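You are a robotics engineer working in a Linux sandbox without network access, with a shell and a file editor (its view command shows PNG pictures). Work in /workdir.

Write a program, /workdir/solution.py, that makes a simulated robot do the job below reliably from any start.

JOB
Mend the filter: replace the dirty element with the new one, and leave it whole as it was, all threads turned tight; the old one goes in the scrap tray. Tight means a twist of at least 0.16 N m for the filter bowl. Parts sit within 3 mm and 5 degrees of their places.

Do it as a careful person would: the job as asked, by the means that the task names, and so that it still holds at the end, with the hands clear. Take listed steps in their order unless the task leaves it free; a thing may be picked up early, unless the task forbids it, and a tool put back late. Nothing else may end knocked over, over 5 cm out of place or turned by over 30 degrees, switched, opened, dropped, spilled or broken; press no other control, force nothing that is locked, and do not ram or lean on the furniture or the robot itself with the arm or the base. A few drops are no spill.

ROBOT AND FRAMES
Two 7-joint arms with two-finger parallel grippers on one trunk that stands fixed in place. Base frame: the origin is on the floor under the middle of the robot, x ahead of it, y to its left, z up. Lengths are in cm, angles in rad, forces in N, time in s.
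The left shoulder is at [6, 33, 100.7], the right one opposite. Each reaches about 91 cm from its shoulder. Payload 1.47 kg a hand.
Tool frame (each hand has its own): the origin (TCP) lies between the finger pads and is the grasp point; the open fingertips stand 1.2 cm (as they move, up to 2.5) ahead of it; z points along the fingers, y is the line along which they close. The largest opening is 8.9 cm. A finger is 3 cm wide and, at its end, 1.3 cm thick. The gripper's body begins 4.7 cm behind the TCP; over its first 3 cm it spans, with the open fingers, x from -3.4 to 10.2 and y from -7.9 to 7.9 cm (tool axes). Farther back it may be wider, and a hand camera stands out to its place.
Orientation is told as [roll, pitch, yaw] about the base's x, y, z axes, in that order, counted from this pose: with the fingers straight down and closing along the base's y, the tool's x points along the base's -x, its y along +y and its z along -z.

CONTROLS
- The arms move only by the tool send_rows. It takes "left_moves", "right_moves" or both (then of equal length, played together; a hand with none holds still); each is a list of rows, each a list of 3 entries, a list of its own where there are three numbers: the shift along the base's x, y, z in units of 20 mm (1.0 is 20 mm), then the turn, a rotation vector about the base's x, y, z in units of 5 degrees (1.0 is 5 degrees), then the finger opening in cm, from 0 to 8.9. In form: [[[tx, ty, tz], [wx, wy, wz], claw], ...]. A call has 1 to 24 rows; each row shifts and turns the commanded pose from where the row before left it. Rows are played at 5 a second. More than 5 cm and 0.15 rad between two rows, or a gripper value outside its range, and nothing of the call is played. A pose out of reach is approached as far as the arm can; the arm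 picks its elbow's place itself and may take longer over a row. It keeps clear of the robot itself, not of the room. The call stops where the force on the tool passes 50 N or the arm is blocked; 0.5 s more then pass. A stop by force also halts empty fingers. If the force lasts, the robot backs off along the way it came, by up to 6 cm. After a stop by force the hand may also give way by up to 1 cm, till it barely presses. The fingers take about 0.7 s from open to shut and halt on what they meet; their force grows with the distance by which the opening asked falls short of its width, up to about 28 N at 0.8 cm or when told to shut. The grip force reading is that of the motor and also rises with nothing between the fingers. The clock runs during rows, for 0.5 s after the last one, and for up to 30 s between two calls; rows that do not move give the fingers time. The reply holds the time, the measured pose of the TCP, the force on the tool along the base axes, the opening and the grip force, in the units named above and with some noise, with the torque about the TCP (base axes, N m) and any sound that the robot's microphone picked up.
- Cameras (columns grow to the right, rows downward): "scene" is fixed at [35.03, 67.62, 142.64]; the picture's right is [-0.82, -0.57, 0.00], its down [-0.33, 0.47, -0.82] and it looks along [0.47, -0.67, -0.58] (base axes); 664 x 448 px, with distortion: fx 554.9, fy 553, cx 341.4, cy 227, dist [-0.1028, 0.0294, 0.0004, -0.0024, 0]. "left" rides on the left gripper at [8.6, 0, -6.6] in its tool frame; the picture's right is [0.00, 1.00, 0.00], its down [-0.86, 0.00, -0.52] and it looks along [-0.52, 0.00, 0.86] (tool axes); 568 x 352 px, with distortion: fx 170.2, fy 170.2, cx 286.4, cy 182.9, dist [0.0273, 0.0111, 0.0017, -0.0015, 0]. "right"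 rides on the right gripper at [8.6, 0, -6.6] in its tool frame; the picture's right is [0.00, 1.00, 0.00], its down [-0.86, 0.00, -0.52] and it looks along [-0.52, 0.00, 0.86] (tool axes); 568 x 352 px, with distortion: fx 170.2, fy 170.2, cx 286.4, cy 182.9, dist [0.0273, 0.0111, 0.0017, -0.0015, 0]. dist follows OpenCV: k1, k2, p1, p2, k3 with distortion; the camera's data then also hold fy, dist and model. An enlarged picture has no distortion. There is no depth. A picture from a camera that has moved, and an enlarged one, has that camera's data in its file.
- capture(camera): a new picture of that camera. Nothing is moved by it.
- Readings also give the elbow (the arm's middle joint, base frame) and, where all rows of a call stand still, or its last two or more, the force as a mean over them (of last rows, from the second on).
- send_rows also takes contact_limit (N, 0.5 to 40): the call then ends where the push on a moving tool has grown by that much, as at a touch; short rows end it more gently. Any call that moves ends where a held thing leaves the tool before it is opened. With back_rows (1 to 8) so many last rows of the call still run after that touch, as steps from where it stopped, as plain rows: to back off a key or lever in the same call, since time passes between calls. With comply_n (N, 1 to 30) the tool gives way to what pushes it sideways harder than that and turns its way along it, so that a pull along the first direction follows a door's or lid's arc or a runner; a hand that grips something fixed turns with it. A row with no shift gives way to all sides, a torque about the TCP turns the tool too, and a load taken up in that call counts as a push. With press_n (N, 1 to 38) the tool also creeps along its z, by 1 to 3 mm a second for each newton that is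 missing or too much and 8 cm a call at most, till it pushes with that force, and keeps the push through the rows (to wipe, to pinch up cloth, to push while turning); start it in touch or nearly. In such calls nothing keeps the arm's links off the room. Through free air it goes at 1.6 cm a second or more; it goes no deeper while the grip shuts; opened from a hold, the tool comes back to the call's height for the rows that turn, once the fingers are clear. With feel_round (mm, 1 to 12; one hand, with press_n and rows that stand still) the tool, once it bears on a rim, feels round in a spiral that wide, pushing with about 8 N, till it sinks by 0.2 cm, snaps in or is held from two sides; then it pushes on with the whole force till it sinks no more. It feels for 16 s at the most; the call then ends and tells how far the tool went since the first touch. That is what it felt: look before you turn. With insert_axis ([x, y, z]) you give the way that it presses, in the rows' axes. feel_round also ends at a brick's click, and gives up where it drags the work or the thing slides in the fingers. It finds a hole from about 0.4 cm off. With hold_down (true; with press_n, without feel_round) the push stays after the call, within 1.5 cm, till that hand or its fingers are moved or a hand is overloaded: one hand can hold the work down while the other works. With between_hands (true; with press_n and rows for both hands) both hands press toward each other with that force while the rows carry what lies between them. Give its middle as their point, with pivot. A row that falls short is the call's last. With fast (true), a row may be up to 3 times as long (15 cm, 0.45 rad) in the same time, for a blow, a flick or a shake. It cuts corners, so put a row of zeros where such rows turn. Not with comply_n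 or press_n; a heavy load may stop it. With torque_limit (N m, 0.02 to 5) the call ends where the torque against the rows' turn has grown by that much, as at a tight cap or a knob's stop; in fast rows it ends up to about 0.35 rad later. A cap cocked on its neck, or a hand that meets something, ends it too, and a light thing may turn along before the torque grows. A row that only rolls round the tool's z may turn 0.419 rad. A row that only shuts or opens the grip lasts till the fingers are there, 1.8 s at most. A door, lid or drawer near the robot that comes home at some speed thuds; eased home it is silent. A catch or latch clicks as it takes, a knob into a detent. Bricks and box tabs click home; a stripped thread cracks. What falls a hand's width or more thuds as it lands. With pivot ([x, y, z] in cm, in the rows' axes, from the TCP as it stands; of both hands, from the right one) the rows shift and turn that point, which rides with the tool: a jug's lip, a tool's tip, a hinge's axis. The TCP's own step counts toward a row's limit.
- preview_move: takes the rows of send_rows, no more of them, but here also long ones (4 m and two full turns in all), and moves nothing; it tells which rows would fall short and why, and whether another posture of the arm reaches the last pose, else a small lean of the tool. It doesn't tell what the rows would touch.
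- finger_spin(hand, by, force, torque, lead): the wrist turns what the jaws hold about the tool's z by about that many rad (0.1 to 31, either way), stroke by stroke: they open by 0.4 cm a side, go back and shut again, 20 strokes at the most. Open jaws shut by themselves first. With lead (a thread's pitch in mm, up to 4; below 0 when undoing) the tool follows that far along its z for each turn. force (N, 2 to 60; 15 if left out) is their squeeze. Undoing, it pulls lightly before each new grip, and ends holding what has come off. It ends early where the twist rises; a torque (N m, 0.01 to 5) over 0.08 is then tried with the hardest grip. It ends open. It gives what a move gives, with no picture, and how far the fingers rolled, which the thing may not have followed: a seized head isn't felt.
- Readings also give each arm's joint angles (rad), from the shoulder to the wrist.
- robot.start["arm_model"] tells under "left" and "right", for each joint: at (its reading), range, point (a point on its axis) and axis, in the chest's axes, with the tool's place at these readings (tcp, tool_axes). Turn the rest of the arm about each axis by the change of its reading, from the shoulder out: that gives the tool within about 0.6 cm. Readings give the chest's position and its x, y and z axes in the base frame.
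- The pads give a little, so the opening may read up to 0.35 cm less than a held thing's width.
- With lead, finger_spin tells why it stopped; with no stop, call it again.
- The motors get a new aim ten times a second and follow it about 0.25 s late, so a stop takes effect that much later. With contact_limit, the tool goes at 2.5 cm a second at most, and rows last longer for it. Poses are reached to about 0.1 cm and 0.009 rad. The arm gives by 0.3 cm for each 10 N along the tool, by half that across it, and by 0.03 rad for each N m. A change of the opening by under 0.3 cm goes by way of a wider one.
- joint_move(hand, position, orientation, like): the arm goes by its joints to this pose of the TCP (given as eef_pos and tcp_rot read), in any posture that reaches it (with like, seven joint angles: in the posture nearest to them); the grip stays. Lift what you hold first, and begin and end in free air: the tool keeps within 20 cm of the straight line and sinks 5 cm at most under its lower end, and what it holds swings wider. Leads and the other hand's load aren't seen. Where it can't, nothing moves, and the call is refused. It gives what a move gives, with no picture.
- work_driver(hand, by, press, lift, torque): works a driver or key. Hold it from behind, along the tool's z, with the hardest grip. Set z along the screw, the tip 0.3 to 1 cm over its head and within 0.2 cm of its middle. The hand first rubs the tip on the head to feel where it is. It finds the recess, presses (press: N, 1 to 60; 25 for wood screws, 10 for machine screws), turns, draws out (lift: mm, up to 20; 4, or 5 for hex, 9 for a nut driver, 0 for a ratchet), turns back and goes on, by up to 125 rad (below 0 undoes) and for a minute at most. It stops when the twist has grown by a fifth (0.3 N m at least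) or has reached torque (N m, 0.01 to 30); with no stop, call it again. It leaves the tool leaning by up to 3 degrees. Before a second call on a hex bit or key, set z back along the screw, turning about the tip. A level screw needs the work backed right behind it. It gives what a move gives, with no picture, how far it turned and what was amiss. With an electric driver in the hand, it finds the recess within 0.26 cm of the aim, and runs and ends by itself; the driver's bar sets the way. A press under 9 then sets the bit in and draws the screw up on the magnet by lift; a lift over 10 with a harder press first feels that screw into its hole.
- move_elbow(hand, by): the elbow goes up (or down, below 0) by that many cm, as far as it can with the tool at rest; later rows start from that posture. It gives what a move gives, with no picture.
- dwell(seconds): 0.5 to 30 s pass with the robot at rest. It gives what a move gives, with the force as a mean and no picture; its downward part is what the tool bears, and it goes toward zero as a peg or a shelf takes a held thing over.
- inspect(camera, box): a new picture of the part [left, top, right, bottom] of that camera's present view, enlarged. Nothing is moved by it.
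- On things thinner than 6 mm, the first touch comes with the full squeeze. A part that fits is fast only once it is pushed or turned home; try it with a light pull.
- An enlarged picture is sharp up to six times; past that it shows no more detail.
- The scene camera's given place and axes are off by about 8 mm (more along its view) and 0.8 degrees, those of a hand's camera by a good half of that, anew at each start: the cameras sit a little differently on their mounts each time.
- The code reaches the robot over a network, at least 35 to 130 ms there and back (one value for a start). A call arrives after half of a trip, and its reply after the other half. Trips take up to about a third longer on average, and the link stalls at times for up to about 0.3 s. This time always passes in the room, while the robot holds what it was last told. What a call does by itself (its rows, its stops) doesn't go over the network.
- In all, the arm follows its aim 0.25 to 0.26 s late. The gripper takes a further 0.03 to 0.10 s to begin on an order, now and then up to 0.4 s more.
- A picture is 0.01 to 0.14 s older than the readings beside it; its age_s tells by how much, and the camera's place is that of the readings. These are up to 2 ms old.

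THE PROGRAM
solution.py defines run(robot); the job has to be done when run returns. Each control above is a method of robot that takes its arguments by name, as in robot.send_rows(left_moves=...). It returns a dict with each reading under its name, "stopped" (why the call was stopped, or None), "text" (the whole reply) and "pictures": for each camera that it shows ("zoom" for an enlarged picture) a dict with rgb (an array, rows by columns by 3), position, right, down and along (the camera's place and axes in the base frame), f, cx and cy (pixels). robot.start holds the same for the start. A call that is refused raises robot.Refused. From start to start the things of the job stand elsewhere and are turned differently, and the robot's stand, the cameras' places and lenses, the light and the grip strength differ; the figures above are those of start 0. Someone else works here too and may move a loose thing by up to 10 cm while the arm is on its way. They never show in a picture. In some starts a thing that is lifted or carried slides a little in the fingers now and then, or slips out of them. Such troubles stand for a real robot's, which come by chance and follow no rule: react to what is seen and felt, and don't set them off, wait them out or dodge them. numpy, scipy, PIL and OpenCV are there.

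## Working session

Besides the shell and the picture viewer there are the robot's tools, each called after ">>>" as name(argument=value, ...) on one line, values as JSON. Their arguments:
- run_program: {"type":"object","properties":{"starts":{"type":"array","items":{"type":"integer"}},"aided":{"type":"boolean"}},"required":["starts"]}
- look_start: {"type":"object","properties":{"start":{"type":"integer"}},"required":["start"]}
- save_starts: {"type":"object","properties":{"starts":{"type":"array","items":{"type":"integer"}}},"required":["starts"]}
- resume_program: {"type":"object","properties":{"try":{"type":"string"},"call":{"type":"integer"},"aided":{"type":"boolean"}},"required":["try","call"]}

Start 0 reads:
clock: 0.0
left_eef_pos: [40.95, 21.56, 103.75]
left_tcp_rot: [0.0, -0.002, 0.0]
left_contact_force: [0.0, 0.1, 0.4]
left_torque: [-0.03, -0.01, -0.01]
left_grip_width: 8.88
left_gripper_force: 0.0
left_joint angles: [1.445, -0.66, -0.857, 2.183, -0.487, 1.443, -2.368]
left_elbow: [8.22, 48.69, 125.94]
right_eef_pos: [37.02, -12.79, 107.91]
right_tcp_rot: [0.0, 0.0, 0.0]
right_contact_force: [-0.1, 1.1, 0.5]
right_torque: [-0.02, 0.01, -0.03]
right_grip_width: 8.91
right_gripper_force: 0.1
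right_joint angles: [0.998, -0.393, -0.337, 2.082, -0.129, 1.433, -2.44]
right_elbow: [3.75, -39.78, 129.71]
chest position: [0.02, -0.01, 100.71]
chest axes: [[1.0, 0.0, 0.0], [0.0, 1.0, 0.0], [0.0, 0.0, 1.0]]
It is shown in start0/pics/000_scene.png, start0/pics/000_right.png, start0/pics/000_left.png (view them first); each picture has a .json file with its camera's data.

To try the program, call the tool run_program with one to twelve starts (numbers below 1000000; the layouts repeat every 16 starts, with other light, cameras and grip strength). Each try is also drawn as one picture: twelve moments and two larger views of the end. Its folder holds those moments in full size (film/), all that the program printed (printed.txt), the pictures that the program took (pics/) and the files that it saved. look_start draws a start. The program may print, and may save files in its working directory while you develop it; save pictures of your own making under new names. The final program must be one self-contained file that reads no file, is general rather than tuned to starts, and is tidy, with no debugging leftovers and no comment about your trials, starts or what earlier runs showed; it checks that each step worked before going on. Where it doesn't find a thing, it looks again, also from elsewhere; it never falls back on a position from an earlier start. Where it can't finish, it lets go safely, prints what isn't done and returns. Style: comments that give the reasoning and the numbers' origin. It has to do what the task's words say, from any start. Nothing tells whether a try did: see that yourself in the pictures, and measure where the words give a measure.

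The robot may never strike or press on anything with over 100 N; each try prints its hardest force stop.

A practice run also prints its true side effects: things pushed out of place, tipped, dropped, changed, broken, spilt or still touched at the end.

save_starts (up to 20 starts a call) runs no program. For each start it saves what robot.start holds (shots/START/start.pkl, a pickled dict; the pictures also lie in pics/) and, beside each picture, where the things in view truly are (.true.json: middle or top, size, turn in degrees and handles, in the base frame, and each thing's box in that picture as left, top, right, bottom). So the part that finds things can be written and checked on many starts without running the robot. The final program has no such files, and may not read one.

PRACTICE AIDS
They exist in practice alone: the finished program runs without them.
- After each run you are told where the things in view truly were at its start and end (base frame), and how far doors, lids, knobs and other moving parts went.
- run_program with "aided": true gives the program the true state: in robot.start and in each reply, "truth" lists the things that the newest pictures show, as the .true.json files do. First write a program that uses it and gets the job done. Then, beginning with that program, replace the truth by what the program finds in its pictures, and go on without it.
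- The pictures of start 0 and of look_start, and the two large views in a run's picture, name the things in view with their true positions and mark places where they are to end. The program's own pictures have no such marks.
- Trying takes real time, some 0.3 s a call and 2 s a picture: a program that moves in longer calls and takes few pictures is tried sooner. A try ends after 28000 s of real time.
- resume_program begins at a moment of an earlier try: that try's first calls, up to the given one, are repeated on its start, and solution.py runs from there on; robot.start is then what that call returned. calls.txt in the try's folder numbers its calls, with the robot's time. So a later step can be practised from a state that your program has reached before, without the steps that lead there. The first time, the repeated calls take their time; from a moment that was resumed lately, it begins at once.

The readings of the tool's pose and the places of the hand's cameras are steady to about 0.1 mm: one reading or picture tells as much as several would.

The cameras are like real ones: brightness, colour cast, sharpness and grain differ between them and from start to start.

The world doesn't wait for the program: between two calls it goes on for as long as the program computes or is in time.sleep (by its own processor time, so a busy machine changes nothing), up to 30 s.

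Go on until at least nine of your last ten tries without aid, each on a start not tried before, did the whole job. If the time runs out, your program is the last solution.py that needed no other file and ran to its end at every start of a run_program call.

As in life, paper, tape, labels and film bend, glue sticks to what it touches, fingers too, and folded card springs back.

```bash
cd /workdir; ls -laR . | head -50; cat start0/pics/*.json; nproc; free -g; python3 -c "import cv2, scipy, numpy; print(cv2.__version__, scipy.__version__, numpy.__version__)"; pip list 2>/dev/null
```

```text
.:
total 16
drwxr-xr-x  4 agent agent 4096 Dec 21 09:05 .
drwxr-xr-x 22 root  root  4096 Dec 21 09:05 ..
drwxr-xr-x  2 agent agent 4096 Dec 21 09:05 pics
drwxr-xr-x  3 agent agent 4096 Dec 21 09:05 start0

./pics:
total 8
drwxr-xr-x 2 agent agent 4096 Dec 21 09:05 .
drwxr-xr-x 4 agent agent 4096 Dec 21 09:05 ..

./start0:
total 12
drwxr-xr-x 3 agent agent 4096 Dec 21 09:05 .
drwxr-xr-x 4 agent agent 4096 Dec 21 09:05 ..
drwxr-xr-x 2 agent agent 4096 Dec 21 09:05 pics

./start0/pics:
total 852
drwxr-xr-x 2 agent agent   4096 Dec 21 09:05 .
drwxr-xr-x 3 agent agent   4096 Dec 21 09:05 ..
-rw-r--r-- 1 agent agent    272 Jan  1  1970 000_left.json
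-rw-r--r-- 1 agent agent 241865 Jan  1  1970 000_left.png
-rw-r--r-- 1 agent agent    273 Jan  1  1970 000_right.json
-rw-r--r-- 1 agent agent 238339 Jan  1  1970 000_right.png
-rw-r--r-- 1 agent agent    275 Jan  1  1970 000_scene.json
-rw-r--r-- 1 agent agent 362958 Jan  1  1970 000_scene.png
{"position": [32.35, 21.47, 110.34], "right": [-0.0004, 1.0, -0.0002], "down": [0.8558, 0.0005, 0.5172], "along": [0.5172, 0.0001, -0.8558], "f": 170.2, "cx": 286.4, "cy": 182.9, "fy": 170.2, "dist": [0.0273, 0.0111, 0.0017, -0.0015, 0], "model": "radial", "age_s": 0.078}{"position": [28.32, -12.75, 114.5], "right": [0.0002, 1.0, -0.0003], "down": [0.8564, -0.0001, 0.5164], "along": [0.5164, -0.0004, -0.8564], "f": 170.2, "cx": 286.4, "cy": 182.9, "fy": 170.2, "dist": [0.0273, 0.0111, 0.0017, -0.0015, 0], "model": "radial", "age_s": 0.095}{"position": [35.03, 67.62, 142.64], "right": [-0.8194, -0.5732, 0.0], "down": [-0.3298, 0.4714, -0.818], "along": [0.4689, -0.6702, -0.5753], "f": 554.9, "cx": 341.4, "cy": 227.0, "fy": 553.0, "dist": [-0.1028, 0.0294, 0.0004, -0.0024, 0], "model": "radial", "age_s": 0.101}2
               total        used        free      shared  buff/cache   available
Mem:               3           0           3           0           0           3
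Swap:              0           0           0
4.12.0 1.16.1 2.3.5
```

View /workdir/start0/pics/000_scene.png

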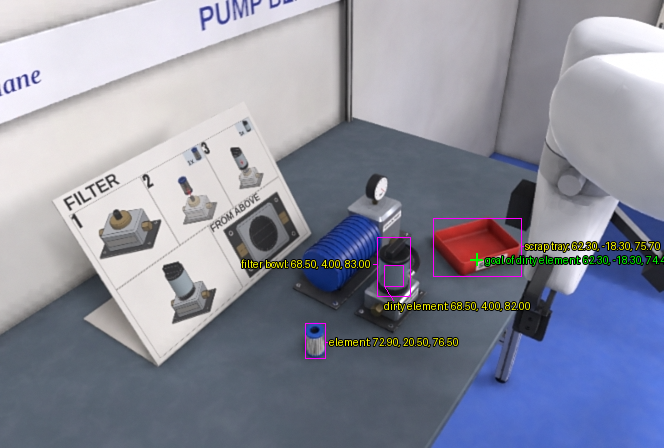

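View /workdir/start0/pics/000_right.png

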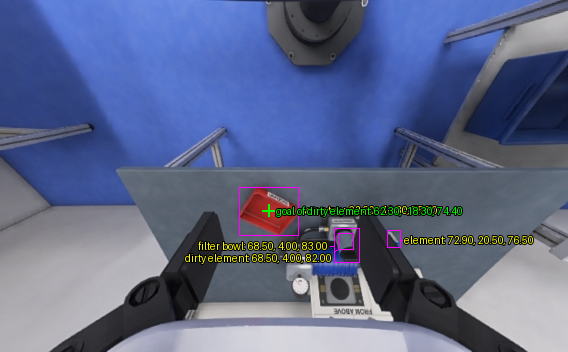

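View /workdir/start0/pics/000_left.png

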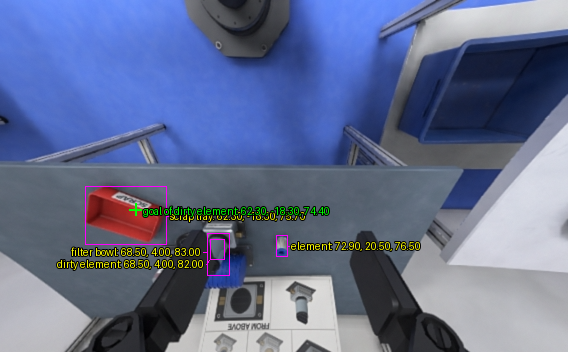

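>>> save_starts(starts=[0,1,2,3,4,5,6,7,8,9,10,11,12,13,14,15])

```text
shots/0: start.pkl, pics/000_scene.true.json, pics/000_right.true.json, pics/000_left.true.json
shots/1: start.pkl, pics/000_scene.true.json, pics/000_right.true.json, pics/000_left.true.json
shots/2: start.pkl, pics/000_scene.true.json, pics/000_right.true.json, pics/000_left.true.json
shots/3: start.pkl, pics/000_scene.true.json, pics/000_right.true.json, pics/000_left.true.json
shots/4: start.pkl, pics/000_scene.true.json, pics/000_right.true.json, pics/000_left.true.json
shots/5: start.pkl, pics/000_scene.true.json, pics/000_right.true.json, pics/000_left.true.json
shots/6: start.pkl, pics/000_scene.true.json, pics/000_right.true.json, pics/000_left.true.json
shots/7: start.pkl, pics/000_scene.true.json, pics/000_right.true.json, pics/000_left.true.json
shots/8: start.pkl, pics/000_scene.true.json, pics/000_right.true.json, pics/000_left.true.json
shots/9: start.pkl, pics/000_scene.true.json, pics/000_right.true.json, pics/000_left.true.json
shots/10: start.pkl, pics/000_scene.true.json, pics/000_right.true.json, pics/000_left.true.json
shots/11: start.pkl, pics/000_scene.true.json, pics/000_right.true.json, pics/000_left.true.json
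shots/12: start.pkl, pics/000_scene.true.json, pics/000_right.true.json, pics/000_left.true.json
shots/13: start.pkl, pics/000_scene.true.json, pics/000_right.true.json, pics/000_left.true.json
shots/14: start.pkl, pics/000_scene.true.json, pics/000_right.true.json, pics/000_left.true.json
shots/15: start.pkl, pics/000_scene.true.json, pics/000_right.true.json, pics/000_left.true.json
```

```bash
cd /workdir; ls -R shots | head -40; cat shots/0/pics/*.true.json; python3 -c "
import pickle
d=pickle.load(open('shots/0/start.pkl','rb'))
for k,v in d.items():
    if k!='pictures': print(k,':',v)
print({k:{a:(b if a!='rgb' else b.shape) for a,b in v.items()} for k,v in d['pictures'].items()})
"
```

```text
shots:
0
1
10
11
12
13
14
15
2
3
4
5
6
7
8
9

shots/0:
pics
start.pkl

shots/0/pics:
000_left.json
000_left.png
000_left.true.json
000_right.json
000_right.png
000_right.true.json
000_scene.json
000_scene.png
000_scene.true.json

shots/1:
pics
start.pkl

shots/1/pics:
000_left.json
000_left.png
{"time_s": 0.0, "things": [{"name": "element", "centre": [72.9, 20.5, 76.5], "size": [3.1, 3.1, 5.0], "yaw": 51.0, "tilt": 0, "foot_top_z": [74.0, 79.0], "box": [276, 235, 287, 256]}, {"name": "filter bowl", "centre": [68.5, 4.0, 83.0], "size": [5.4, 5.4, 9.0], "yaw": -90.0, "tilt": 0, "foot_top_z": [78.5, 87.5], "box": [207, 233, 229, 275]}, {"name": "dirty element", "centre": [68.5, 4.0, 82.0], "size": [3.1, 3.1, 5.0], "yaw": -90.0, "tilt": 0, "foot_top_z": [79.5, 84.5], "box": [210, 239, 224, 259]}, {"name": "filter scrap", "top": [62.3, -18.3, 74.4], "size": [13.4, 10.4], "yaw": -122.0}, {"name": "scrap tray", "centre": [62.3, -18.3, 75.7], "size": [14.0, 11.0, 3.5], "yaw": -122.0, "tilt": 0, "foot_top_z": [74.0, 77.5], "box": [85, 186, 166, 244]}]}{"time_s": 0.0, "things": [{"name":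 "element", "centre": [72.9, 20.5, 76.5], "size": [3.1, 3.1, 5.0], "yaw": 51.0, "tilt": 0, "foot_top_z": [74.0, 79.0], "box": [387, 230, 400, 247]}, {"name": "filter bowl", "centre": [68.5, 4.0, 83.0], "size": [5.4, 5.4, 9.0], "yaw": -90.0, "tilt": 0, "foot_top_z": [78.5, 87.5], "box": [334, 228, 359, 262]}, {"name": "dirty element", "centre": [68.5, 4.0, 82.0], "size": [3.1, 3.1, 5.0], "yaw": -90.0, "tilt": 0, "foot_top_z": [79.5, 84.5], "box": [338, 233, 353, 249]}, {"name": "filter scrap", "top": [62.3, -18.3, 74.4], "size": [13.4, 10.4], "yaw": -122.0}, {"name": "scrap tray", "centre": [62.3, -18.3, 75.7], "size": [14.0, 11.0, 3.5], "yaw": -122.0, "tilt": 0, "foot_top_z": [74.0, 77.5], "box": [239, 187, 298, 235]}]}{"time_s": 0.0, "things": [{"name": "element", "centre": [72.9, 20.5, 76.5], "size": [3.1, 3.1, 5.0], "yaw": 51.0, "tilt": 0, "foot_top_z": [74.0, 79.0], "box": [305, 323, 325, 358]}, {"name": "filter bowl", "centre": [68.5, 4.0, 83.0], "size": [5.4, 5.4, 9.0], "yaw": -90.0, "tilt": 0, "foot_top_z": [78.5, 87.5], "box": [377, 237, 410, 296]}, {"name": "dirty element", "centre": [68.5, 4.0, 82.0], "size": [3.1, 3.1, 5.0], "yaw": -90.0, "tilt": 0, "foot_top_z": [79.5, 84.5], "box": [384, 265, 403, 286]}, {"name": "filter scrap", "top": [62.3, -18.3, 74.4], "size": [13.4, 10.4], "yaw": -122.0}, {"name": "scrap tray", "centre": [62.3, -18.3, 75.7], "size": [14.0, 11.0, 3.5], "yaw": -122.0, "tilt": 0, "foot_top_z": [74.0, 77.5], "box": [433, 218, 521, 276]}]}stopped : None
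text : clock: 0.0
left_eef_pos: [40.95, 21.56, 103.75]
left_tcp_rot: [0.0, -0.002, 0.0]
left_contact_force: [0.0, 0.1, 0.4]
left_torque: [-0.03, -0.01, -0.01]
left_grip_width: 8.88
left_gripper_force: 0.0
left_joint angles: [1.445, -0.66, -0.857, 2.183, -0.487, 1.443, -2.368]
left_elbow: [8.22, 48.69, 125.94]
right_eef_pos: [37.02, -12.79, 107.91]
right_tcp_rot: [0.0, 0.0, 0.0]
right_contact_force: [-0.1, 1.1, 0.5]
right_torque: [-0.02, 0.01, -0.03]
right_grip_width: 8.91
right_gripper_force: 0.1
right_joint angles: [0.998, -0.393, -0.337, 2.082, -0.129, 1.433, -2.44]
right_elbow: [3.75, -39.78, 129.71]
chest position: [0.02, -0.01, 100.71]
chest axes: [[1.0, 0.0, 0.0], [0.0, 1.0, 0.0], [0.0, 0.0, 1.0]]
clock : 0.0
left_eef_pos : [40.95, 21.56, 103.75]
left_tcp_rot : [0.0, -0.002, 0.0]
left_contact_force : [0.0, 0.1, 0.4]
left_torque : [-0.03, -0.01, -0.01]
left_grip_width : 8.88
left_gripper_force : 0.0
left_joint angles : [1.445, -0.66, -0.857, 2.183, -0.487, 1.443, -2.368]
left_elbow : [8.22, 48.69, 125.94]
right_eef_pos : [37.02, -12.79, 107.91]
right_tcp_rot : [0.0, 0.0, 0.0]
right_contact_force : [-0.1, 1.1, 0.5]
right_torque : [-0.02, 0.01, -0.03]
right_grip_width : 8.91
right_gripper_force : 0.1
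right_joint angles : [0.998, -0.393, -0.337, 2.082, -0.129, 1.433, -2.44]
right_elbow : [3.75, -39.78, 129.71]
chest position : [0.02, -0.01, 100.71]
chest axes : [[1.0, 0.0, 0.0], [0.0, 1.0, 0.0], [0.0, 0.0, 1.0]]
arm_model : {'left': {'at': [1.44583, -0.65991, -0.85661, 2.18411, -0.48677, 1.44356, -2.36754], 'range': [[-3.05433, 3.05433], [-2.02458, 2.05949], [-3.05433, 3.05433], [-0.05236, 3.15905], [-3.05433, 3.05433], [-1.65806, 3.10669], [-3.05433, 3.05433]], 'point': [[6.0, 33.0, 0.0], [6.0, 33.0, 0.0], [3.76, 50.82, 23.15], [8.03, 48.62, 25.26], [35.49, 26.87, 27.73], [35.49, 26.87, 27.73], [40.94, 21.57, 18.03]], 'axis': [[0.0, 0.0, -1.0], [0.9922, 0.1247, 0.0], [0.0765, -0.6083, -0.79], [0.5755, 0.6739, -0.4633], [-0.7098, 0.693, 0.1263], [0.6986, 0.7155, 0.0008], [-0.0009, -0.0002, 1.0]], 'slides': [False, False, False, False, False, False, False], 'tcp': [40.95, 21.57, 3.05], 'tool_axes': [[-1.0, -0.0006, -0.0009], [-0.0006, 1.0, 0.0002], [0.0009, 0.0002, -1.0]]}, 'right': {'at': [0.9978, -0.39287, -0.33755, 2.08183, -0.12846, 1.43361, -2.43962], 'range': [[-3.05433, 3.05433], [-2.02458, 2.05949], [-3.05433, 3.05433], [-0.05236, 3.15905], [-3.05433, 3.05433], [-1.65806, 3.10669], [-3.05433, 3.05433]], 'point': [[6.0, -33.0, 0.0], [6.0, -33.0, 0.0], [-0.08, -42.43, 27.07], [3.86, -39.52, 28.96], [31.21, -17.7, 31.9], [31.21, -17.7, 31.9], [37.02, -12.79, 22.2]], 'axis': [[0.0, 0.0, 1.0], [-0.8403, 0.5421, 0.0], [-0.2076, -0.3217, 0.9238], [-0.627, 0.7686, 0.1268], [0.7564, 0.6396, -0.1367], [-0.6457, 0.7636, 0.0], [0.0001, 0.0, -1.0]], 'slides': [False, False, False, False, False, False, False], 'tcp': [37.02, -12.79, 7.22], 'tool_axes': [[-1.0, 0.0001, -0.0001], [0.0001, 1.0, 0.0], [0.0001, 0.0, -1.0]]}}
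{'scene': {'position': array([ 35.03,  67.62, 142.64]), 'right': array([-0.8194, -0.5732,  0.    ]), 'down': array([-0.3298,  0.4714, -0.818 ]), 'along': array([ 0.4689, -0.6702, -0.5753]), 'f': 554.9, 'cx': 341.4, 'cy': 227.0, 'fy': 553.0, 'dist': array([-0.1028,  0.0294,  0.0004, -0.0024,  0.    ]), 'model': 'radial', 'age_s': 0.101, 'rgb': (448, 664, 3)}, 'right': {'position': array([ 28.32, -12.75, 114.5 ]), 'right': array([ 2.e-04,  1.e+00, -3.e-04]), 'down': array([ 8.564e-01, -1.000e-04,  5.164e-01]), 'along': array([ 5.164e-01, -4.000e-04, -8.564e-01]), 'f': 170.2, 'cx': 286.4, 'cy': 182.9, 'fy': 170.2, 'dist': array([ 0.0273,  0.0111,  0.0017, -0.0015,  0.    ]), 'model': 'radial', 'age_s': 0.095, 'rgb': (352, 568, 3)}, 'left': {'position': array([ 32.35,  21.47, 110.34]), 'right': array([-4.e-04,  1.e+00, -2.e-04]), 'down': array([8.558e-01, 5.000e-04, 5.172e-01]), 'along': array([ 5.172e-01,  1.000e-04, -8.558e-01]), 'f': 170.2, 'cx': 286.4, 'cy': 182.9, 'fy': 170.2, 'dist': array([ 0.0273,  0.0111,  0.0017, -0.0015,  0.    ]), 'model': 'radial', 'age_s': 0.078, 'rgb': (352, 568, 3)}}
```

```bash
cd /workdir; cat > mont.py <<'E'
import sys,cv2,numpy as np
def montage(files,out,cols=4,scale=1.0,labels=None):
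    ims=[cv2.imread(f) if isinstance(f,str) else f for f in files]
    ims=[cv2.resize(i,None,fx=scale,fy=scale,interpolation=cv2.INTER_AREA if scale<1 else cv2.INTER_CUBIC) for i in ims]
    h=max(i.shape[0] for i in ims);w=max(i.shape[1] for i in ims)
    rows=(len(ims)+cols-1)//cols
    M=np.zeros((rows*h,cols*w,3),np.uint8)
    for k,i in enumerate(ims):
        r,c=divmod(k,cols);M[r*h:r*h+i.shape[0],c*w:c*w+i.shape[1]]=i
        t=labels[k] if labels else (files[k][-28:] if isinstance(files[k],str) else str(k))
        cv2.putText(M,t,(c*w+3,r*h+14),0,0.45,(0,255,255),1)
    cv2.imwrite(out,M)
if __name__=='__main__':
    montage(sys.argv[4:],sys.argv[1],int(sys.argv[2]),float(sys.argv[3]))
E
mkdir -p v; python3 mont.py v/a.png 3 0.9 shots/{0,1,2,3,4,5,6,7,8}/pics/000_scene.png;python3 mont.py v/b.png 3 0.9 shots/{9,10,11,12,13,14,15}/pics/000_scene.png
python3 - <<'E'
import json,pickle
for s in range(16):
    d=pickle.load(open(f'shots/{s}/start.pkl','rb'))
    th={}
    for c in ['scene','left','right']:
        for t in json.load(open(f'shots/{s}/pics/000_{c}.true.json'))['things']: th[t['name']]=t
    print(s,d['left_eef_pos'],d['right_eef_pos'],d['chest position'],d['pictures']['scene']['position'],d['pictures']['left']['f'],d['pictures']['scene']['f'])
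    for n,t in th.items(): print('    ',n,t.get('centre',t.get('top')),t['size'],t['yaw'],t.get('foot_top_z'))
E
```

```text
0 [40.95, 21.56, 103.75] [37.02, -12.79, 107.91] [0.02, -0.01, 100.71] [ 35.03  67.62 142.64] 170.2 554.9
     element [72.9, 20.5, 76.5] [3.1, 3.1, 5.0] 51.0 [74.0, 79.0]
     filter bowl [68.5, 4.0, 83.0] [5.4, 5.4, 9.0] -90.0 [78.5, 87.5]
     dirty element [68.5, 4.0, 82.0] [3.1, 3.1, 5.0] -90.0 [79.5, 84.5]
     filter scrap [62.3, -18.3, 74.4] [13.4, 10.4] -122.0 None
     scrap tray [62.3, -18.3, 75.7] [14.0, 11.0, 3.5] -122.0 [74.0, 77.5]
1 [40.59, 22.19, 112.05] [50.17, -7.82, 109.52] [-0.02, 0.01, 100.71] [ 40.19  82.04 153.03] 170.2 554.9
     element [69.8, 25.3, 76.5] [3.1, 3.1, 5.0] -150.0 [74.0, 79.0]
     filter bowl [68.5, 14.0, 83.0] [5.4, 5.4, 9.0] -90.0 [78.5, 87.5]
     dirty element [68.5, 14.0, 82.0] [3.1, 3.1, 5.0] -90.0 [79.5, 84.5]
     filter scrap [61.0, -12.1, 74.4] [13.4, 10.4] -73.0 None
     scrap tray [61.0, -12.1, 75.7] [14.0, 11.0, 3.5] -73.0 [74.0, 77.5]
2 [41.81, 19.86, 106.64] [36.82, -13.33, 109.88] [0.01, 0.01, 100.69] [ 53.44  78.51 163.08] 170.2 500.0
     element [55.7, 18.1, 76.5] [3.1, 3.1, 5.0] 82.0 [74.0, 79.0]
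     filter bowl [68.5, 4.0, 83.0] [5.4, 5.4, 9.0] -90.0 [78.5, 87.5]
     dirty element [68.5, 4.0, 82.0] [3.1, 3.1, 5.0] -90.0 [79.5, 84.5]
     filter scrap [60.8, -19.1, 74.4] [13.4, 10.4] -61.0 None
     scrap tray [60.8, -19.1, 75.7] [14.0, 11.0, 3.5] -61.0 [74.0, 77.5]
3 [40.17, 22.96, 103.9] [42.76, -17.69, 105.66] [-0.01, -0.01, 100.69] [ 32.14  69.64 160.88] 170.2 554.9
     element [74.7, 17.4, 76.5] [3.1, 3.1, 5.0] -155.0 [74.0, 79.0]
     filter bowl [68.5, 9.0, 83.0] [5.4, 5.4, 9.0] -90.0 [78.5, 87.5]
     dirty element [68.5, 9.0, 82.0] [3.1, 3.1, 5.0] -90.0 [79.5, 84.5]
     filter scrap [67.0, -20.7, 74.4] [13.4, 10.4] -95.0 None
     scrap tray [67.0, -20.7, 75.7] [14.0, 11.0, 3.5] -95.0 [74.0, 77.5]
4 [29.85, 65.16, 105.8] [50.27, -9.84, 102.94] [0.01, 0.01, 100.7] [ 30.93  77.04 169.12] 170.2 554.9
     element [70.4, 29.2, 76.5] [3.1, 3.1, 5.0] -156.0 [74.0, 79.0]
     filter bowl [68.5, 14.0, 83.0] [5.4, 5.4, 9.0] -90.0 [78.5, 87.5]
     dirty element [68.5, 14.0, 82.0] [3.1, 3.1, 5.0] -90.0 [79.5, 84.5]
     filter scrap [63.1, -8.5, 74.4] [13.4, 10.4] -81.0 None
     plastic cup [35.0, 101.0, 90.8] [7.1, 7.1, 10.5] -63.0 [85.6, 96.1]
     scrap tray [63.1, -8.5, 75.7] [14.0, 11.0, 3.5] -81.0 [74.0, 77.5]
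     cup stack [35.0, 101.0, 87.7] [7.8, 7.8, 15.5] -63.0 [80.0, 95.5]
5 [43.16, 16.74, 104.23] [42.63, -18.07, 104.32] [0.0, -0.0, 100.71] [ 35.12  68.57 158.6 ] 170.2 554.9
     element [73.5, 13.4, 76.5] [3.1, 3.1, 5.0] -32.0 [74.0, 79.0]
     filter bowl [68.5, 4.0, 83.0] [5.4, 5.4, 9.0] -90.0 [78.5, 87.5]
     dirty element [68.5, 4.0, 82.0] [3.1, 3.1, 5.0] -90.0 [79.5, 84.5]
     filter scrap [61.1, -13.6, 74.4] [13.4, 10.4] -110.0 None
     scrap tray [61.1, -13.6, 75.7] [14.0, 11.0, 3.5] -110.0 [74.0, 77.5]
6 [41.61, 20.3, 106.04] [36.9, -13.11, 108.37] [0.01, -0.0, 100.69] [ 37.02 105.27 161.23] 170.2 554.9
     element [70.6, 14.0, 76.5] [3.1, 3.1, 5.0] 18.0 [74.0, 79.0]
     filter bowl [68.5, 4.0, 83.0] [5.4, 5.4, 9.0] -90.0 [78.5, 87.5]
     dirty element [68.5, 4.0, 82.0] [3.1, 3.1, 5.0] -90.0 [79.5, 84.5]
     filter scrap [61.9, -14.6, 74.4] [13.4, 10.4] -113.0 None
     scrap tray [61.9, -14.6, 75.7] [14.0, 11.0, 3.5] -113.0 [74.0, 77.5]
7 [33.69, 61.93, 109.5] [44.26, -13.57, 105.71] [0.01, 0.0, 100.69] [ 22.32  70.59 168.78] 170.2 554.9
     element [65.1, 32.1, 76.5] [3.1, 3.1, 5.0] 103.0 [74.0, 79.0]
     filter bowl [68.5, 4.0, 83.0] [5.4, 5.4, 9.0] -90.0 [78.5, 87.5]
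     dirty element [68.5, 4.0, 82.0] [3.1, 3.1, 5.0] -90.0 [79.5, 84.5]
     filter scrap [72.0, -24.4, 74.4] [13.4, 10.4] -64.0 None
     plastic cup [22.0, 91.0, 90.8] [7.1, 7.1, 10.5] -72.0 [85.6, 96.1]
     cup stack [22.0, 91.0, 87.7] [7.8, 7.8, 15.5] -72.0 [80.0, 95.5]
     duct tape [55.0, 85.0, 82.4] [11.5, 11.5, 4.8] 0.0 [80.0, 84.8]
     scrap tray [72.0, -24.4, 75.7] [14.0, 11.0, 3.5] -64.0 [74.0, 77.5]
8 [42.46, 18.41, 104.12] [38.22, -8.53, 105.67] [-0.0, 0.0, 100.7] [ 49.65  81.93 140.75] 170.2 541.2
     element [59.4, 19.7, 76.5] [3.1, 3.1, 5.0] -43.0 [74.0, 79.0]
     filter bowl [68.5, 9.0, 83.0] [5.4, 5.4, 9.0] -90.0 [78.5, 87.5]
     dirty element [68.5, 9.0, 82.0] [3.1, 3.1, 5.0] -90.0 [79.5, 84.5]
     filter scrap [67.2, -14.3, 74.4] [13.4, 10.4] -60.0 None
     scrap tray [67.2, -14.3, 75.7] [14.0, 11.0, 3.5] -60.0 [74.0, 77.5]
9 [44.07, 24.96, 102.25] [42.81, -17.64, 105.37] [-0.0, 0.01, 100.71] [ 44.92  68.2  156.24] 170.2 554.9
     element [77.0, 27.3, 76.5] [3.1, 3.1, 5.0] -43.0 [74.0, 79.0]
     filter bowl [68.5, 4.0, 83.0] [5.4, 5.4, 9.0] -90.0 [78.5, 87.5]
     dirty element [68.5, 4.0, 82.0] [3.1, 3.1, 5.0] -90.0 [79.5, 84.5]
     filter scrap [61.8, -16.1, 74.4] [13.4, 10.4] -93.0 None
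     scrap tray [61.8, -16.1, 75.7] [14.0, 11.0, 3.5] -93.0 [74.0, 77.5]
10 [40.31, 22.74, 107.57] [45.68, -7.3, 103.79] [-0.01, -0.01, 100.69] [ 19.82  66.43 140.97] 170.2 545.8
     element [76.3, 25.6, 76.5] [3.1, 3.1, 5.0] 71.0 [74.0, 79.0]
     filter bowl [68.5, 14.0, 83.0] [5.4, 5.4, 9.0] -90.0 [78.5, 87.5]
     dirty element [68.5, 14.0, 82.0] [3.1, 3.1, 5.0] -90.0 [79.5, 84.5]
     filter scrap [67.9, -13.8, 74.4] [13.4, 10.4] -107.0 None
     scrap tray [67.9, -13.8, 75.7] [14.0, 11.0, 3.5] -107.0 [74.0, 77.5]
11 [35.38, 16.78, 110.92] [36.69, -13.72, 109.19] [-0.02, -0.01, 100.69] [ 54.24 -58.01 156.96] 170.2 491.1
     element [62.3, 10.6, 76.5] [3.1, 3.1, 5.0] -168.0 [74.0, 79.0]
     filter bowl [68.5, -1.0, 83.0] [5.4, 5.4, 9.0] -90.0 [78.5, 87.5]
     dirty element [68.5, -1.0, 82.0] [3.1, 3.1, 5.0] -90.0 [79.5, 84.5]
     filter scrap [70.3, -23.0, 74.4] [13.4, 10.4] -79.0 None
12 [36.78, 28.11, 111.27] [38.48, -7.23, 110.04] [-0.0, 0.01, 100.71] [ 43.35  79.65 143.66] 170.2 554.9
     element [59.3, 27.4, 76.5] [3.1, 3.1, 5.0] 110.0 [74.0, 79.0]
     filter bowl [68.5, 14.0, 83.0] [5.4, 5.4, 9.0] -90.0 [78.5, 87.5]
     dirty element [68.5, 14.0, 82.0] [3.1, 3.1, 5.0] -90.0 [79.5, 84.5]
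     filter scrap [70.4, -9.6, 74.4] [13.4, 10.4] -77.0 None
13 [56.28, 32.74, 102.93] [43.66, -15.45, 105.09] [-0.01, 0.0, 100.72] [ 56.43  86.34 154.72] 170.2 456.9
     element [56.5, 19.2, 76.5] [3.1, 3.1, 5.0] -44.0 [74.0, 79.0]
     filter bowl [68.5, 9.0, 83.0] [5.4, 5.4, 9.0] -90.0 [78.5, 87.5]
     dirty element [68.5, 9.0, 82.0] [3.1, 3.1, 5.0] -90.0 [79.5, 84.5]
     filter scrap [69.1, -21.9, 74.4] [13.4, 10.4] -89.0 None
     scrap tray [69.1, -21.9, 75.7] [14.0, 11.0, 3.5] -89.0 [74.0, 77.5]
     leaflet [93.8, 35.4, 87.3] [42.0, 19.3, 26.5] -109.0 [74.0, 100.5]
14 [36.56, 14.06, 112.98] [36.61, -13.86, 110.89] [-0.01, 0.0, 100.69] [ 27.42  58.15 154.7 ] 170.2 554.9
     element [65.1, 22.5, 76.5] [3.1, 3.1, 5.0] -65.0 [74.0, 79.0]
     filter bowl [68.5, 4.0, 83.0] [5.4, 5.4, 9.0] -90.0 [78.5, 87.5]
     dirty element [68.5, 4.0, 82.0] [3.1, 3.1, 5.0] -90.0 [79.5, 84.5]
     filter scrap [63.1, -25.6, 74.4] [13.4, 10.4] -88.0 None
15 [41.92, 19.66, 106.22] [41.16, -21.19, 105.0] [0.0, 0.01, 100.7] [ 38.05  70.55 160.57] 170.2 554.9
     element [69.7, 20.8, 76.5] [3.1, 3.1, 5.0] -23.0 [74.0, 79.0]
     filter bowl [68.5, -1.0, 83.0] [5.4, 5.4, 9.0] -90.0 [78.5, 87.5]
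     dirty element [68.5, -1.0, 82.0] [3.1, 3.1, 5.0] -90.0 [79.5, 84.5]
     filter scrap [60.6, -24.3, 74.4] [13.4, 10.4] -120.0 None
     scrap tray [60.6, -24.3, 75.7] [14.0, 11.0, 3.5] -120.0 [74.0, 77.5]
```

View /workdir/v/a.png

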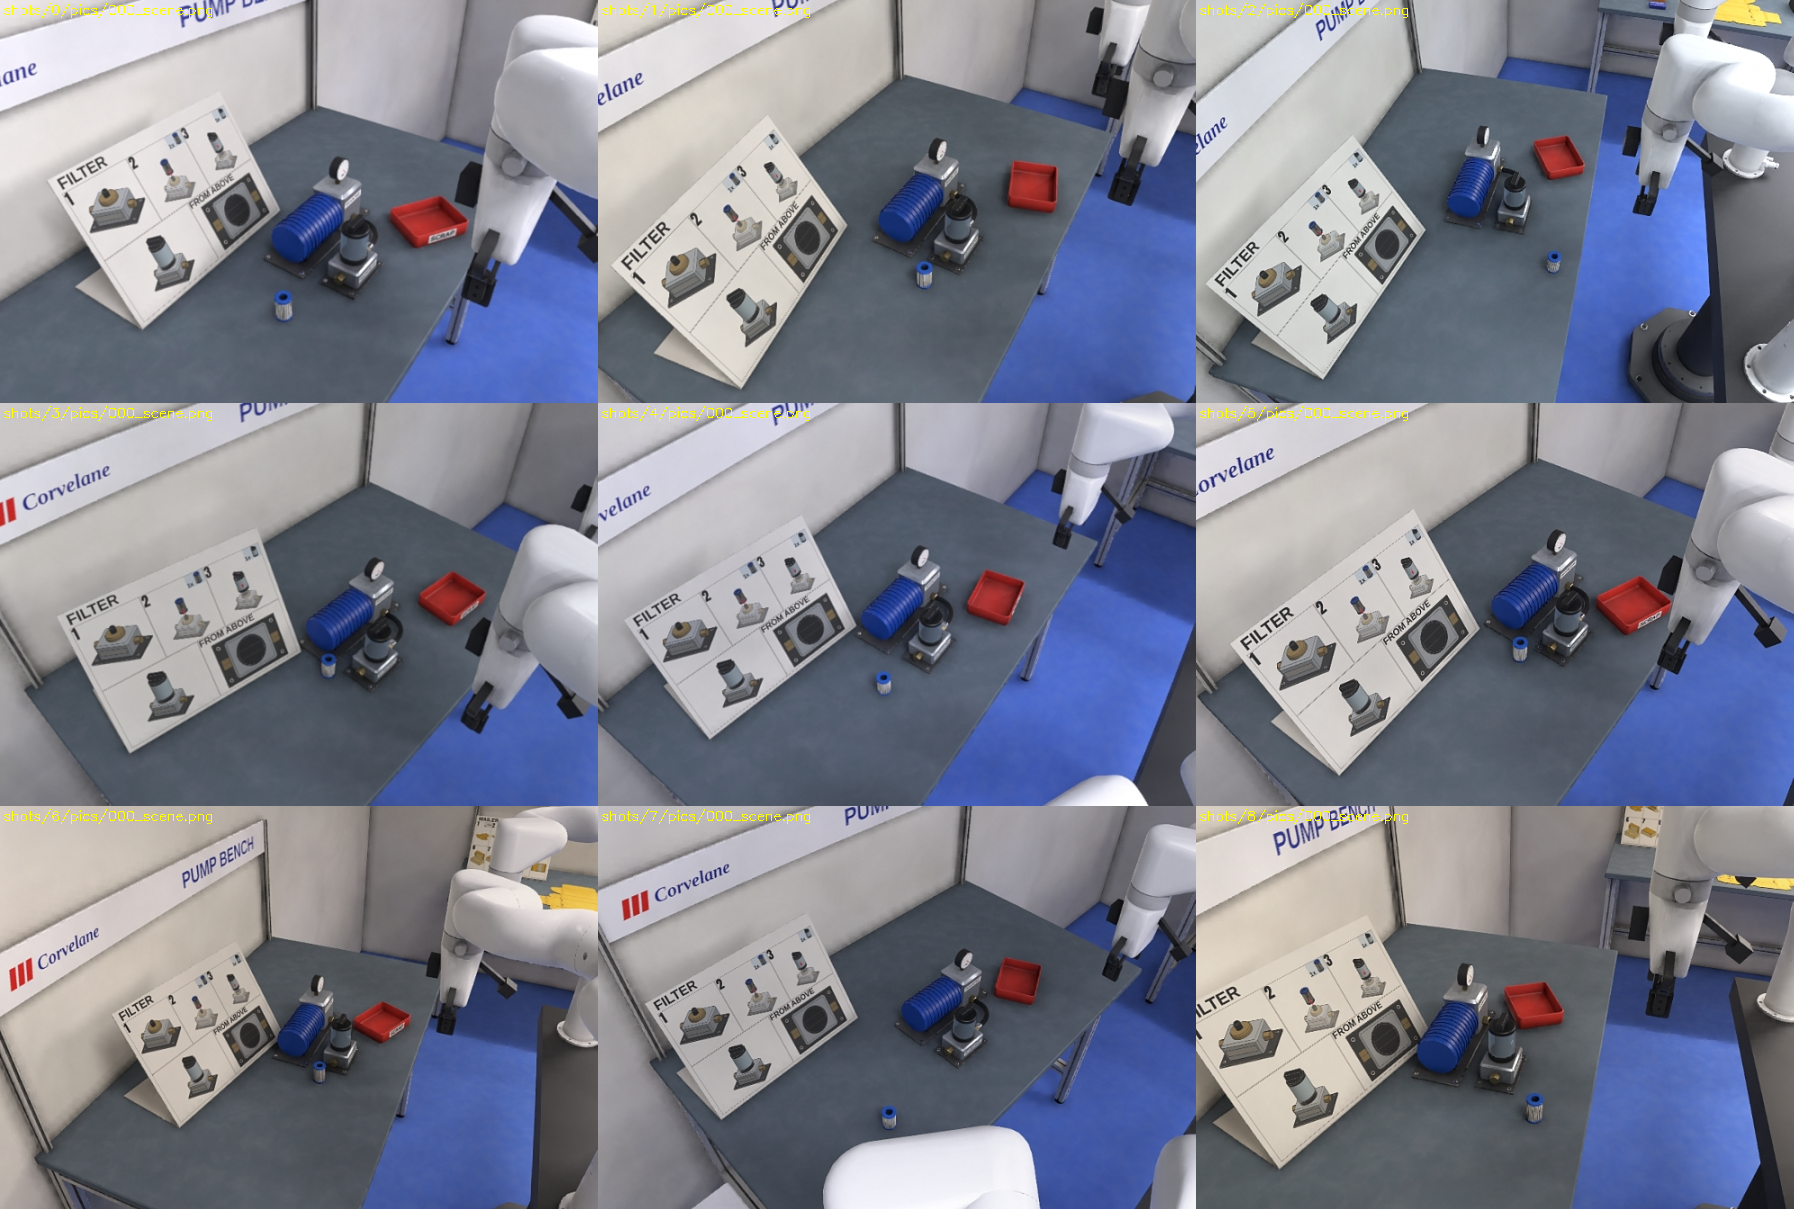

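View /workdir/v/b.png

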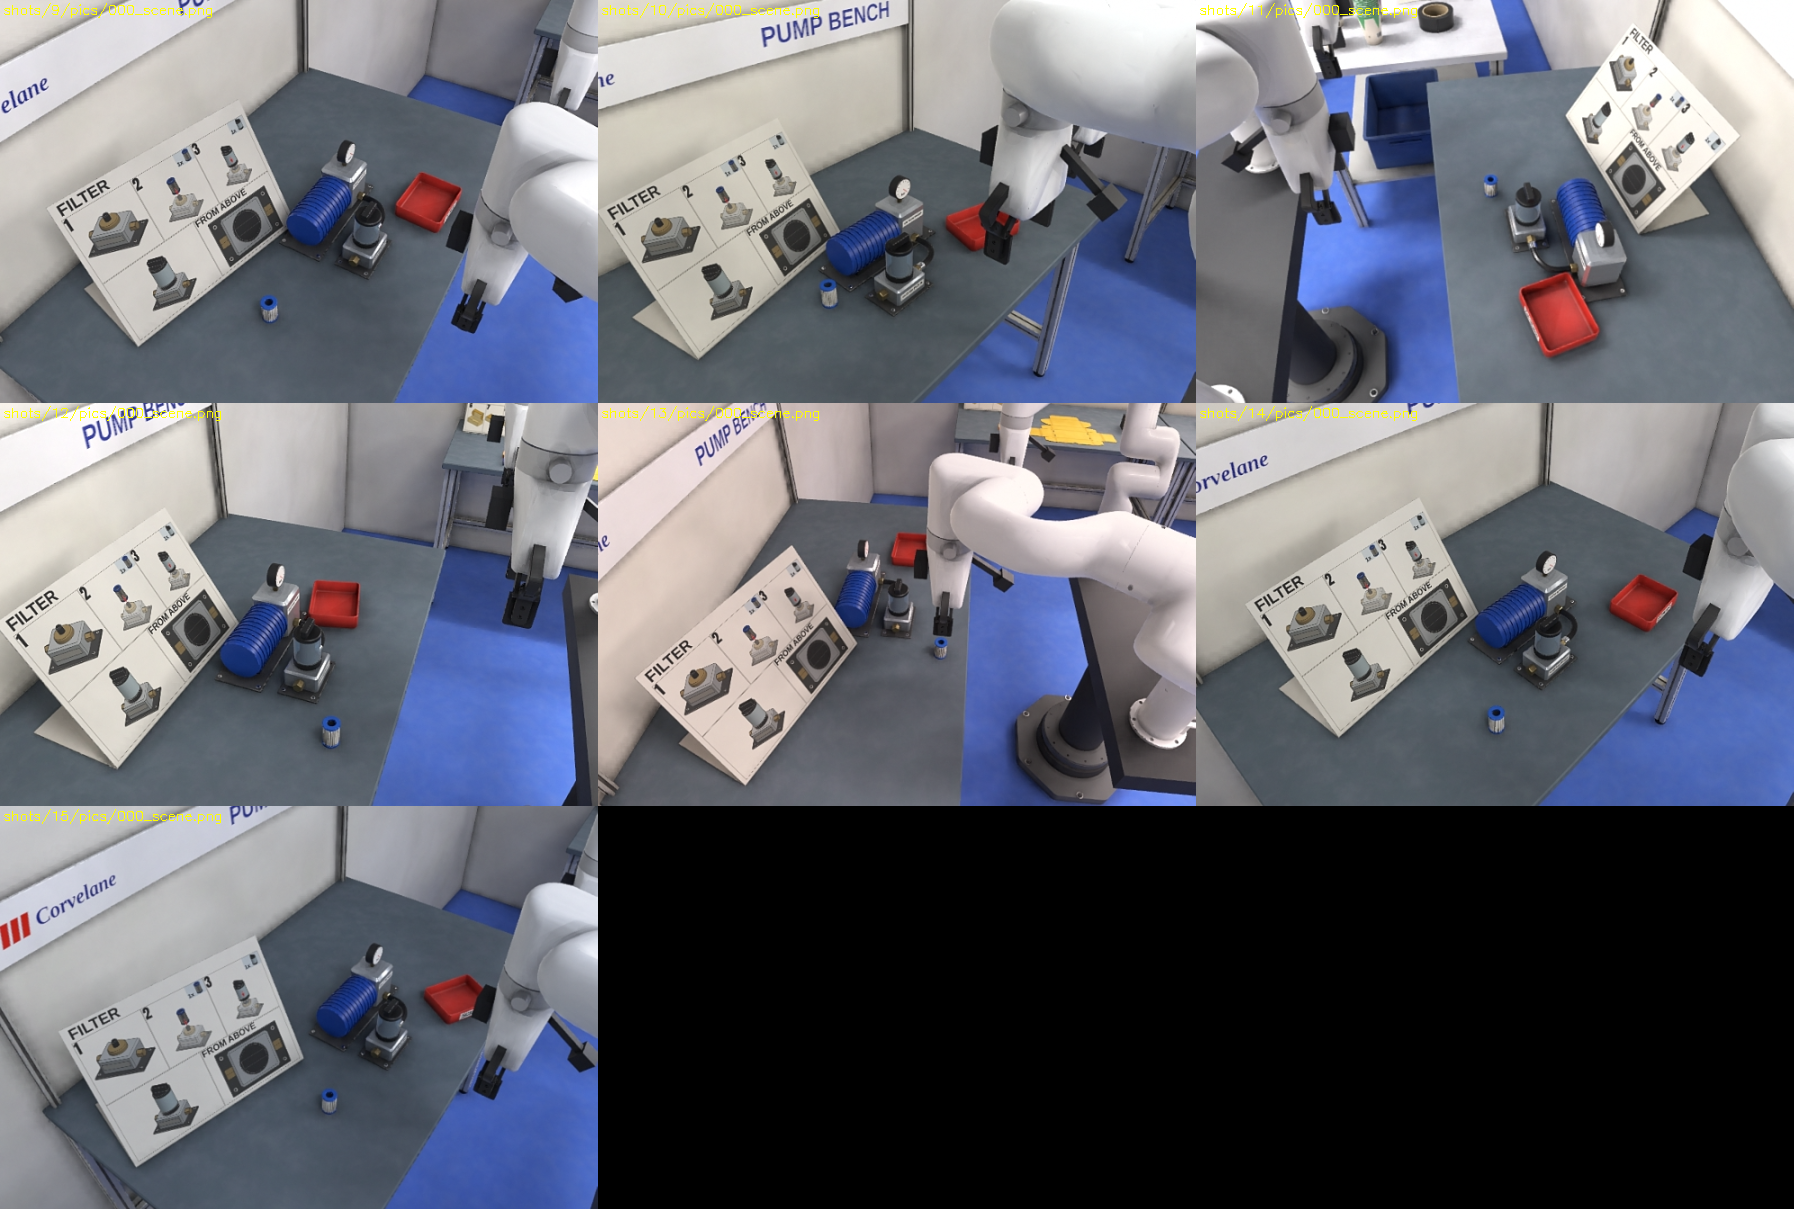

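```bash
cd /workdir; cat > solution.py <<'E'
import numpy as np
def run(robot):
    for box in ([50,100,320,370],[150,110,270,220],[60,180,190,290],[200,180,320,290],[140,240,240,340],[345,220,445,340],[290,310,340,370],[420,200,540,290]):
        r=robot.inspect(camera='scene',box=box)
        z=r['pictures']['zoom']
        print(box,{k:(v if k!='rgb' else v.shape) for k,v in z.items()})
    print(r.keys(), r['text'])
    print([m for m in dir(robot) if not m.startswith('_')])
E
```

```text
(no output)
```

>>> run_program(starts=[0])

```text
start 0: the program ran to its end; ended at 1 s after 8 calls; force stops 0; side effects: none; picture: runs/002_start0/film.png
truly, at the start (base frame, cm): element middle [72.9, 20.5, 76.5], turned 51.0 degrees; filter bowl middle [68.5, 4.0, 83.0], turned -90.0 degrees; dirty element middle [68.5, 4.0, 82.0], turned -90.0 degrees; filter scrap top [62.3, -18.3, 74.4], turned -122.0 degrees; scrap tray middle [62.3, -18.3, 75.7], turned -122.0 degrees
truly, at the end (base frame, cm): element middle [72.9, 20.5, 76.5], turned 51.0 degrees; filter bowl middle [68.5, 4.0, 83.0], turned -90.0 degrees; dirty element middle [68.5, 4.0, 82.0], turned -90.0 degrees; filter scrap top [62.3, -18.3, 74.4], turned -122.0 degrees; scrap tray middle [62.3, -18.3, 75.7], turned -122.0 degrees
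[50, 100, 320, 370] {'position': array([ 35.03,  67.62, 142.64]), 'right': array([-0.8194, -0.5732,  0.    ]), 'down': array([-0.3298,  0.4714, -0.818 ]), 'along': array([ 0.4689, -0.6702, -0.5753]), 'f': 887.6, 'cx': 575.9, 'cy': 210.2, 'age_s': 0.098, 'rgb': (447, 664, 3)}
[150, 110, 270, 220] {'position': array([ 35.03,  67.62, 142.64]), 'right': array([-0.8194, -0.5732,  0.    ]), 'down': array([-0.3298,  0.4714, -0.818 ]), 'along': array([ 0.4689, -0.6702, -0.5753]), 'f': 2210.8, 'cx': 860.9, 'cy': 474.8, 'age_s': 0.098, 'rgb': (447, 664, 3)}
[60, 180, 190, 290] {'position': array([ 35.03,  67.62, 142.64]), 'right': array([-0.8194, -0.5732,  0.    ]), 'down': array([-0.3298,  0.4714, -0.818 ]), 'along': array([ 0.4689, -0.6702, -0.5753]), 'f': 2192.2, 'cx': 1201.5, 'cy': 191.0, 'age_s': 0.088, 'rgb': (447, 664, 3)}
[200, 180, 320, 290] {'position': array([ 35.03,  67.62, 142.64]), 'right': array([-0.8194, -0.5732,  0.    ]), 'down': array([-0.3298,  0.4714, -0.818 ]), 'along': array([ 0.4689, -0.6702, -0.5753]), 'f': 2233.2, 'cx': 661.1, 'cy': 190.8, 'age_s': 0.078, 'rgb': (447, 664, 3)}
[140, 240, 240, 340] {'position': array([ 35.03,  67.62, 142.64]), 'right': array([-0.8194, -0.5732,  0.    ]), 'down': array([-0.3298,  0.4714, -0.818 ]), 'along': array([ 0.4689, -0.6702, -0.5753]), 'f': 2430.1, 'cx': 1001.9, 'cy': -57.3, 'age_s': 0.078, 'rgb': (447, 664, 3)}
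[345, 220, 445, 340] {'position': array([ 35.03,  67.62, 142.64]), 'right': array([-0.8194, -0.5732,  0.    ]), 'down': array([-0.3298,  0.4714, -0.818 ]), 'along': array([ 0.4689, -0.6702, -0.5753]), 'f': 2042.1, 'cx': 132.6, 'cy': 26.0, 'age_s': 0.095, 'rgb': (447, 664, 3)}
[290, 310, 340, 370] {'position': array([ 35.03,  67.62, 142.64]), 'right': array([-0.8194, -0.5732,  0.    ]), 'down': array([-0.3298,  0.4714, -0.818 ]), 'along': array([ 0.4689, -0.6702, -0.5753]), 'f': 4064.0, 'cx': 525.9, 'cy': -611.2, 'age_s': 0.105, 'rgb': (447, 664, 3)}
[420, 200, 540, 290] {'position': array([ 35.03,  67.62, 142.64]), 'right': array([-0.8194, -0.5732,  0.    ]), 'down': array([-0.3298,  0.4714, -0.818 ]), 'along': array([ 0.4689, -0.6702, -0.5753]), 'f': 2702.9, 'cx': -352.2, 'cy': 134.0, 'age_s': 0.085, 'rgb': (447, 664, 3)}
dict_keys(['stopped', 'text', '4.87 times; it has an f, cx and cy of its own', 'pictures']) 4.87 times; it has an f, cx and cy of its own
['Refused', 'start']
```

```bash
cd /workdir; ls -R runs/002_start0; cat runs/002_start0/calls.txt; python3 mont.py v/a.png 3 1 runs/002_start0/pics/*zoom*.png
```

```text
runs/002_start0:
calls.txt
film
film.png
pics
printed.txt
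solution.py

runs/002_start0/film:
00_0s.png
01_0s.png
02_0s.png
03_0s.png
04_0s.png
05_0s.png
06_1s.png
07_1s.png
08_1s.png
09_1s.png
10_1s.png
11_1s.png

runs/002_start0/pics:
000_left.json
000_left.png
000_right.json
000_right.png
000_scene.json
000_scene.png
001_zoom.json
001_zoom.png
002_zoom.json
002_zoom.png
003_zoom.json
003_zoom.png
004_zoom.json
004_zoom.png
005_zoom.json
005_zoom.png
006_zoom.json
006_zoom.png
007_zoom.json
007_zoom.png
008_zoom.json
008_zoom.png
1 0.2 s inspect
2 0.3 s inspect
3 0.4 s inspect
4 0.5 s inspect
5 0.6 s inspect
6 0.8 s inspect
7 0.9 s inspect
8 0.9 s inspect
```

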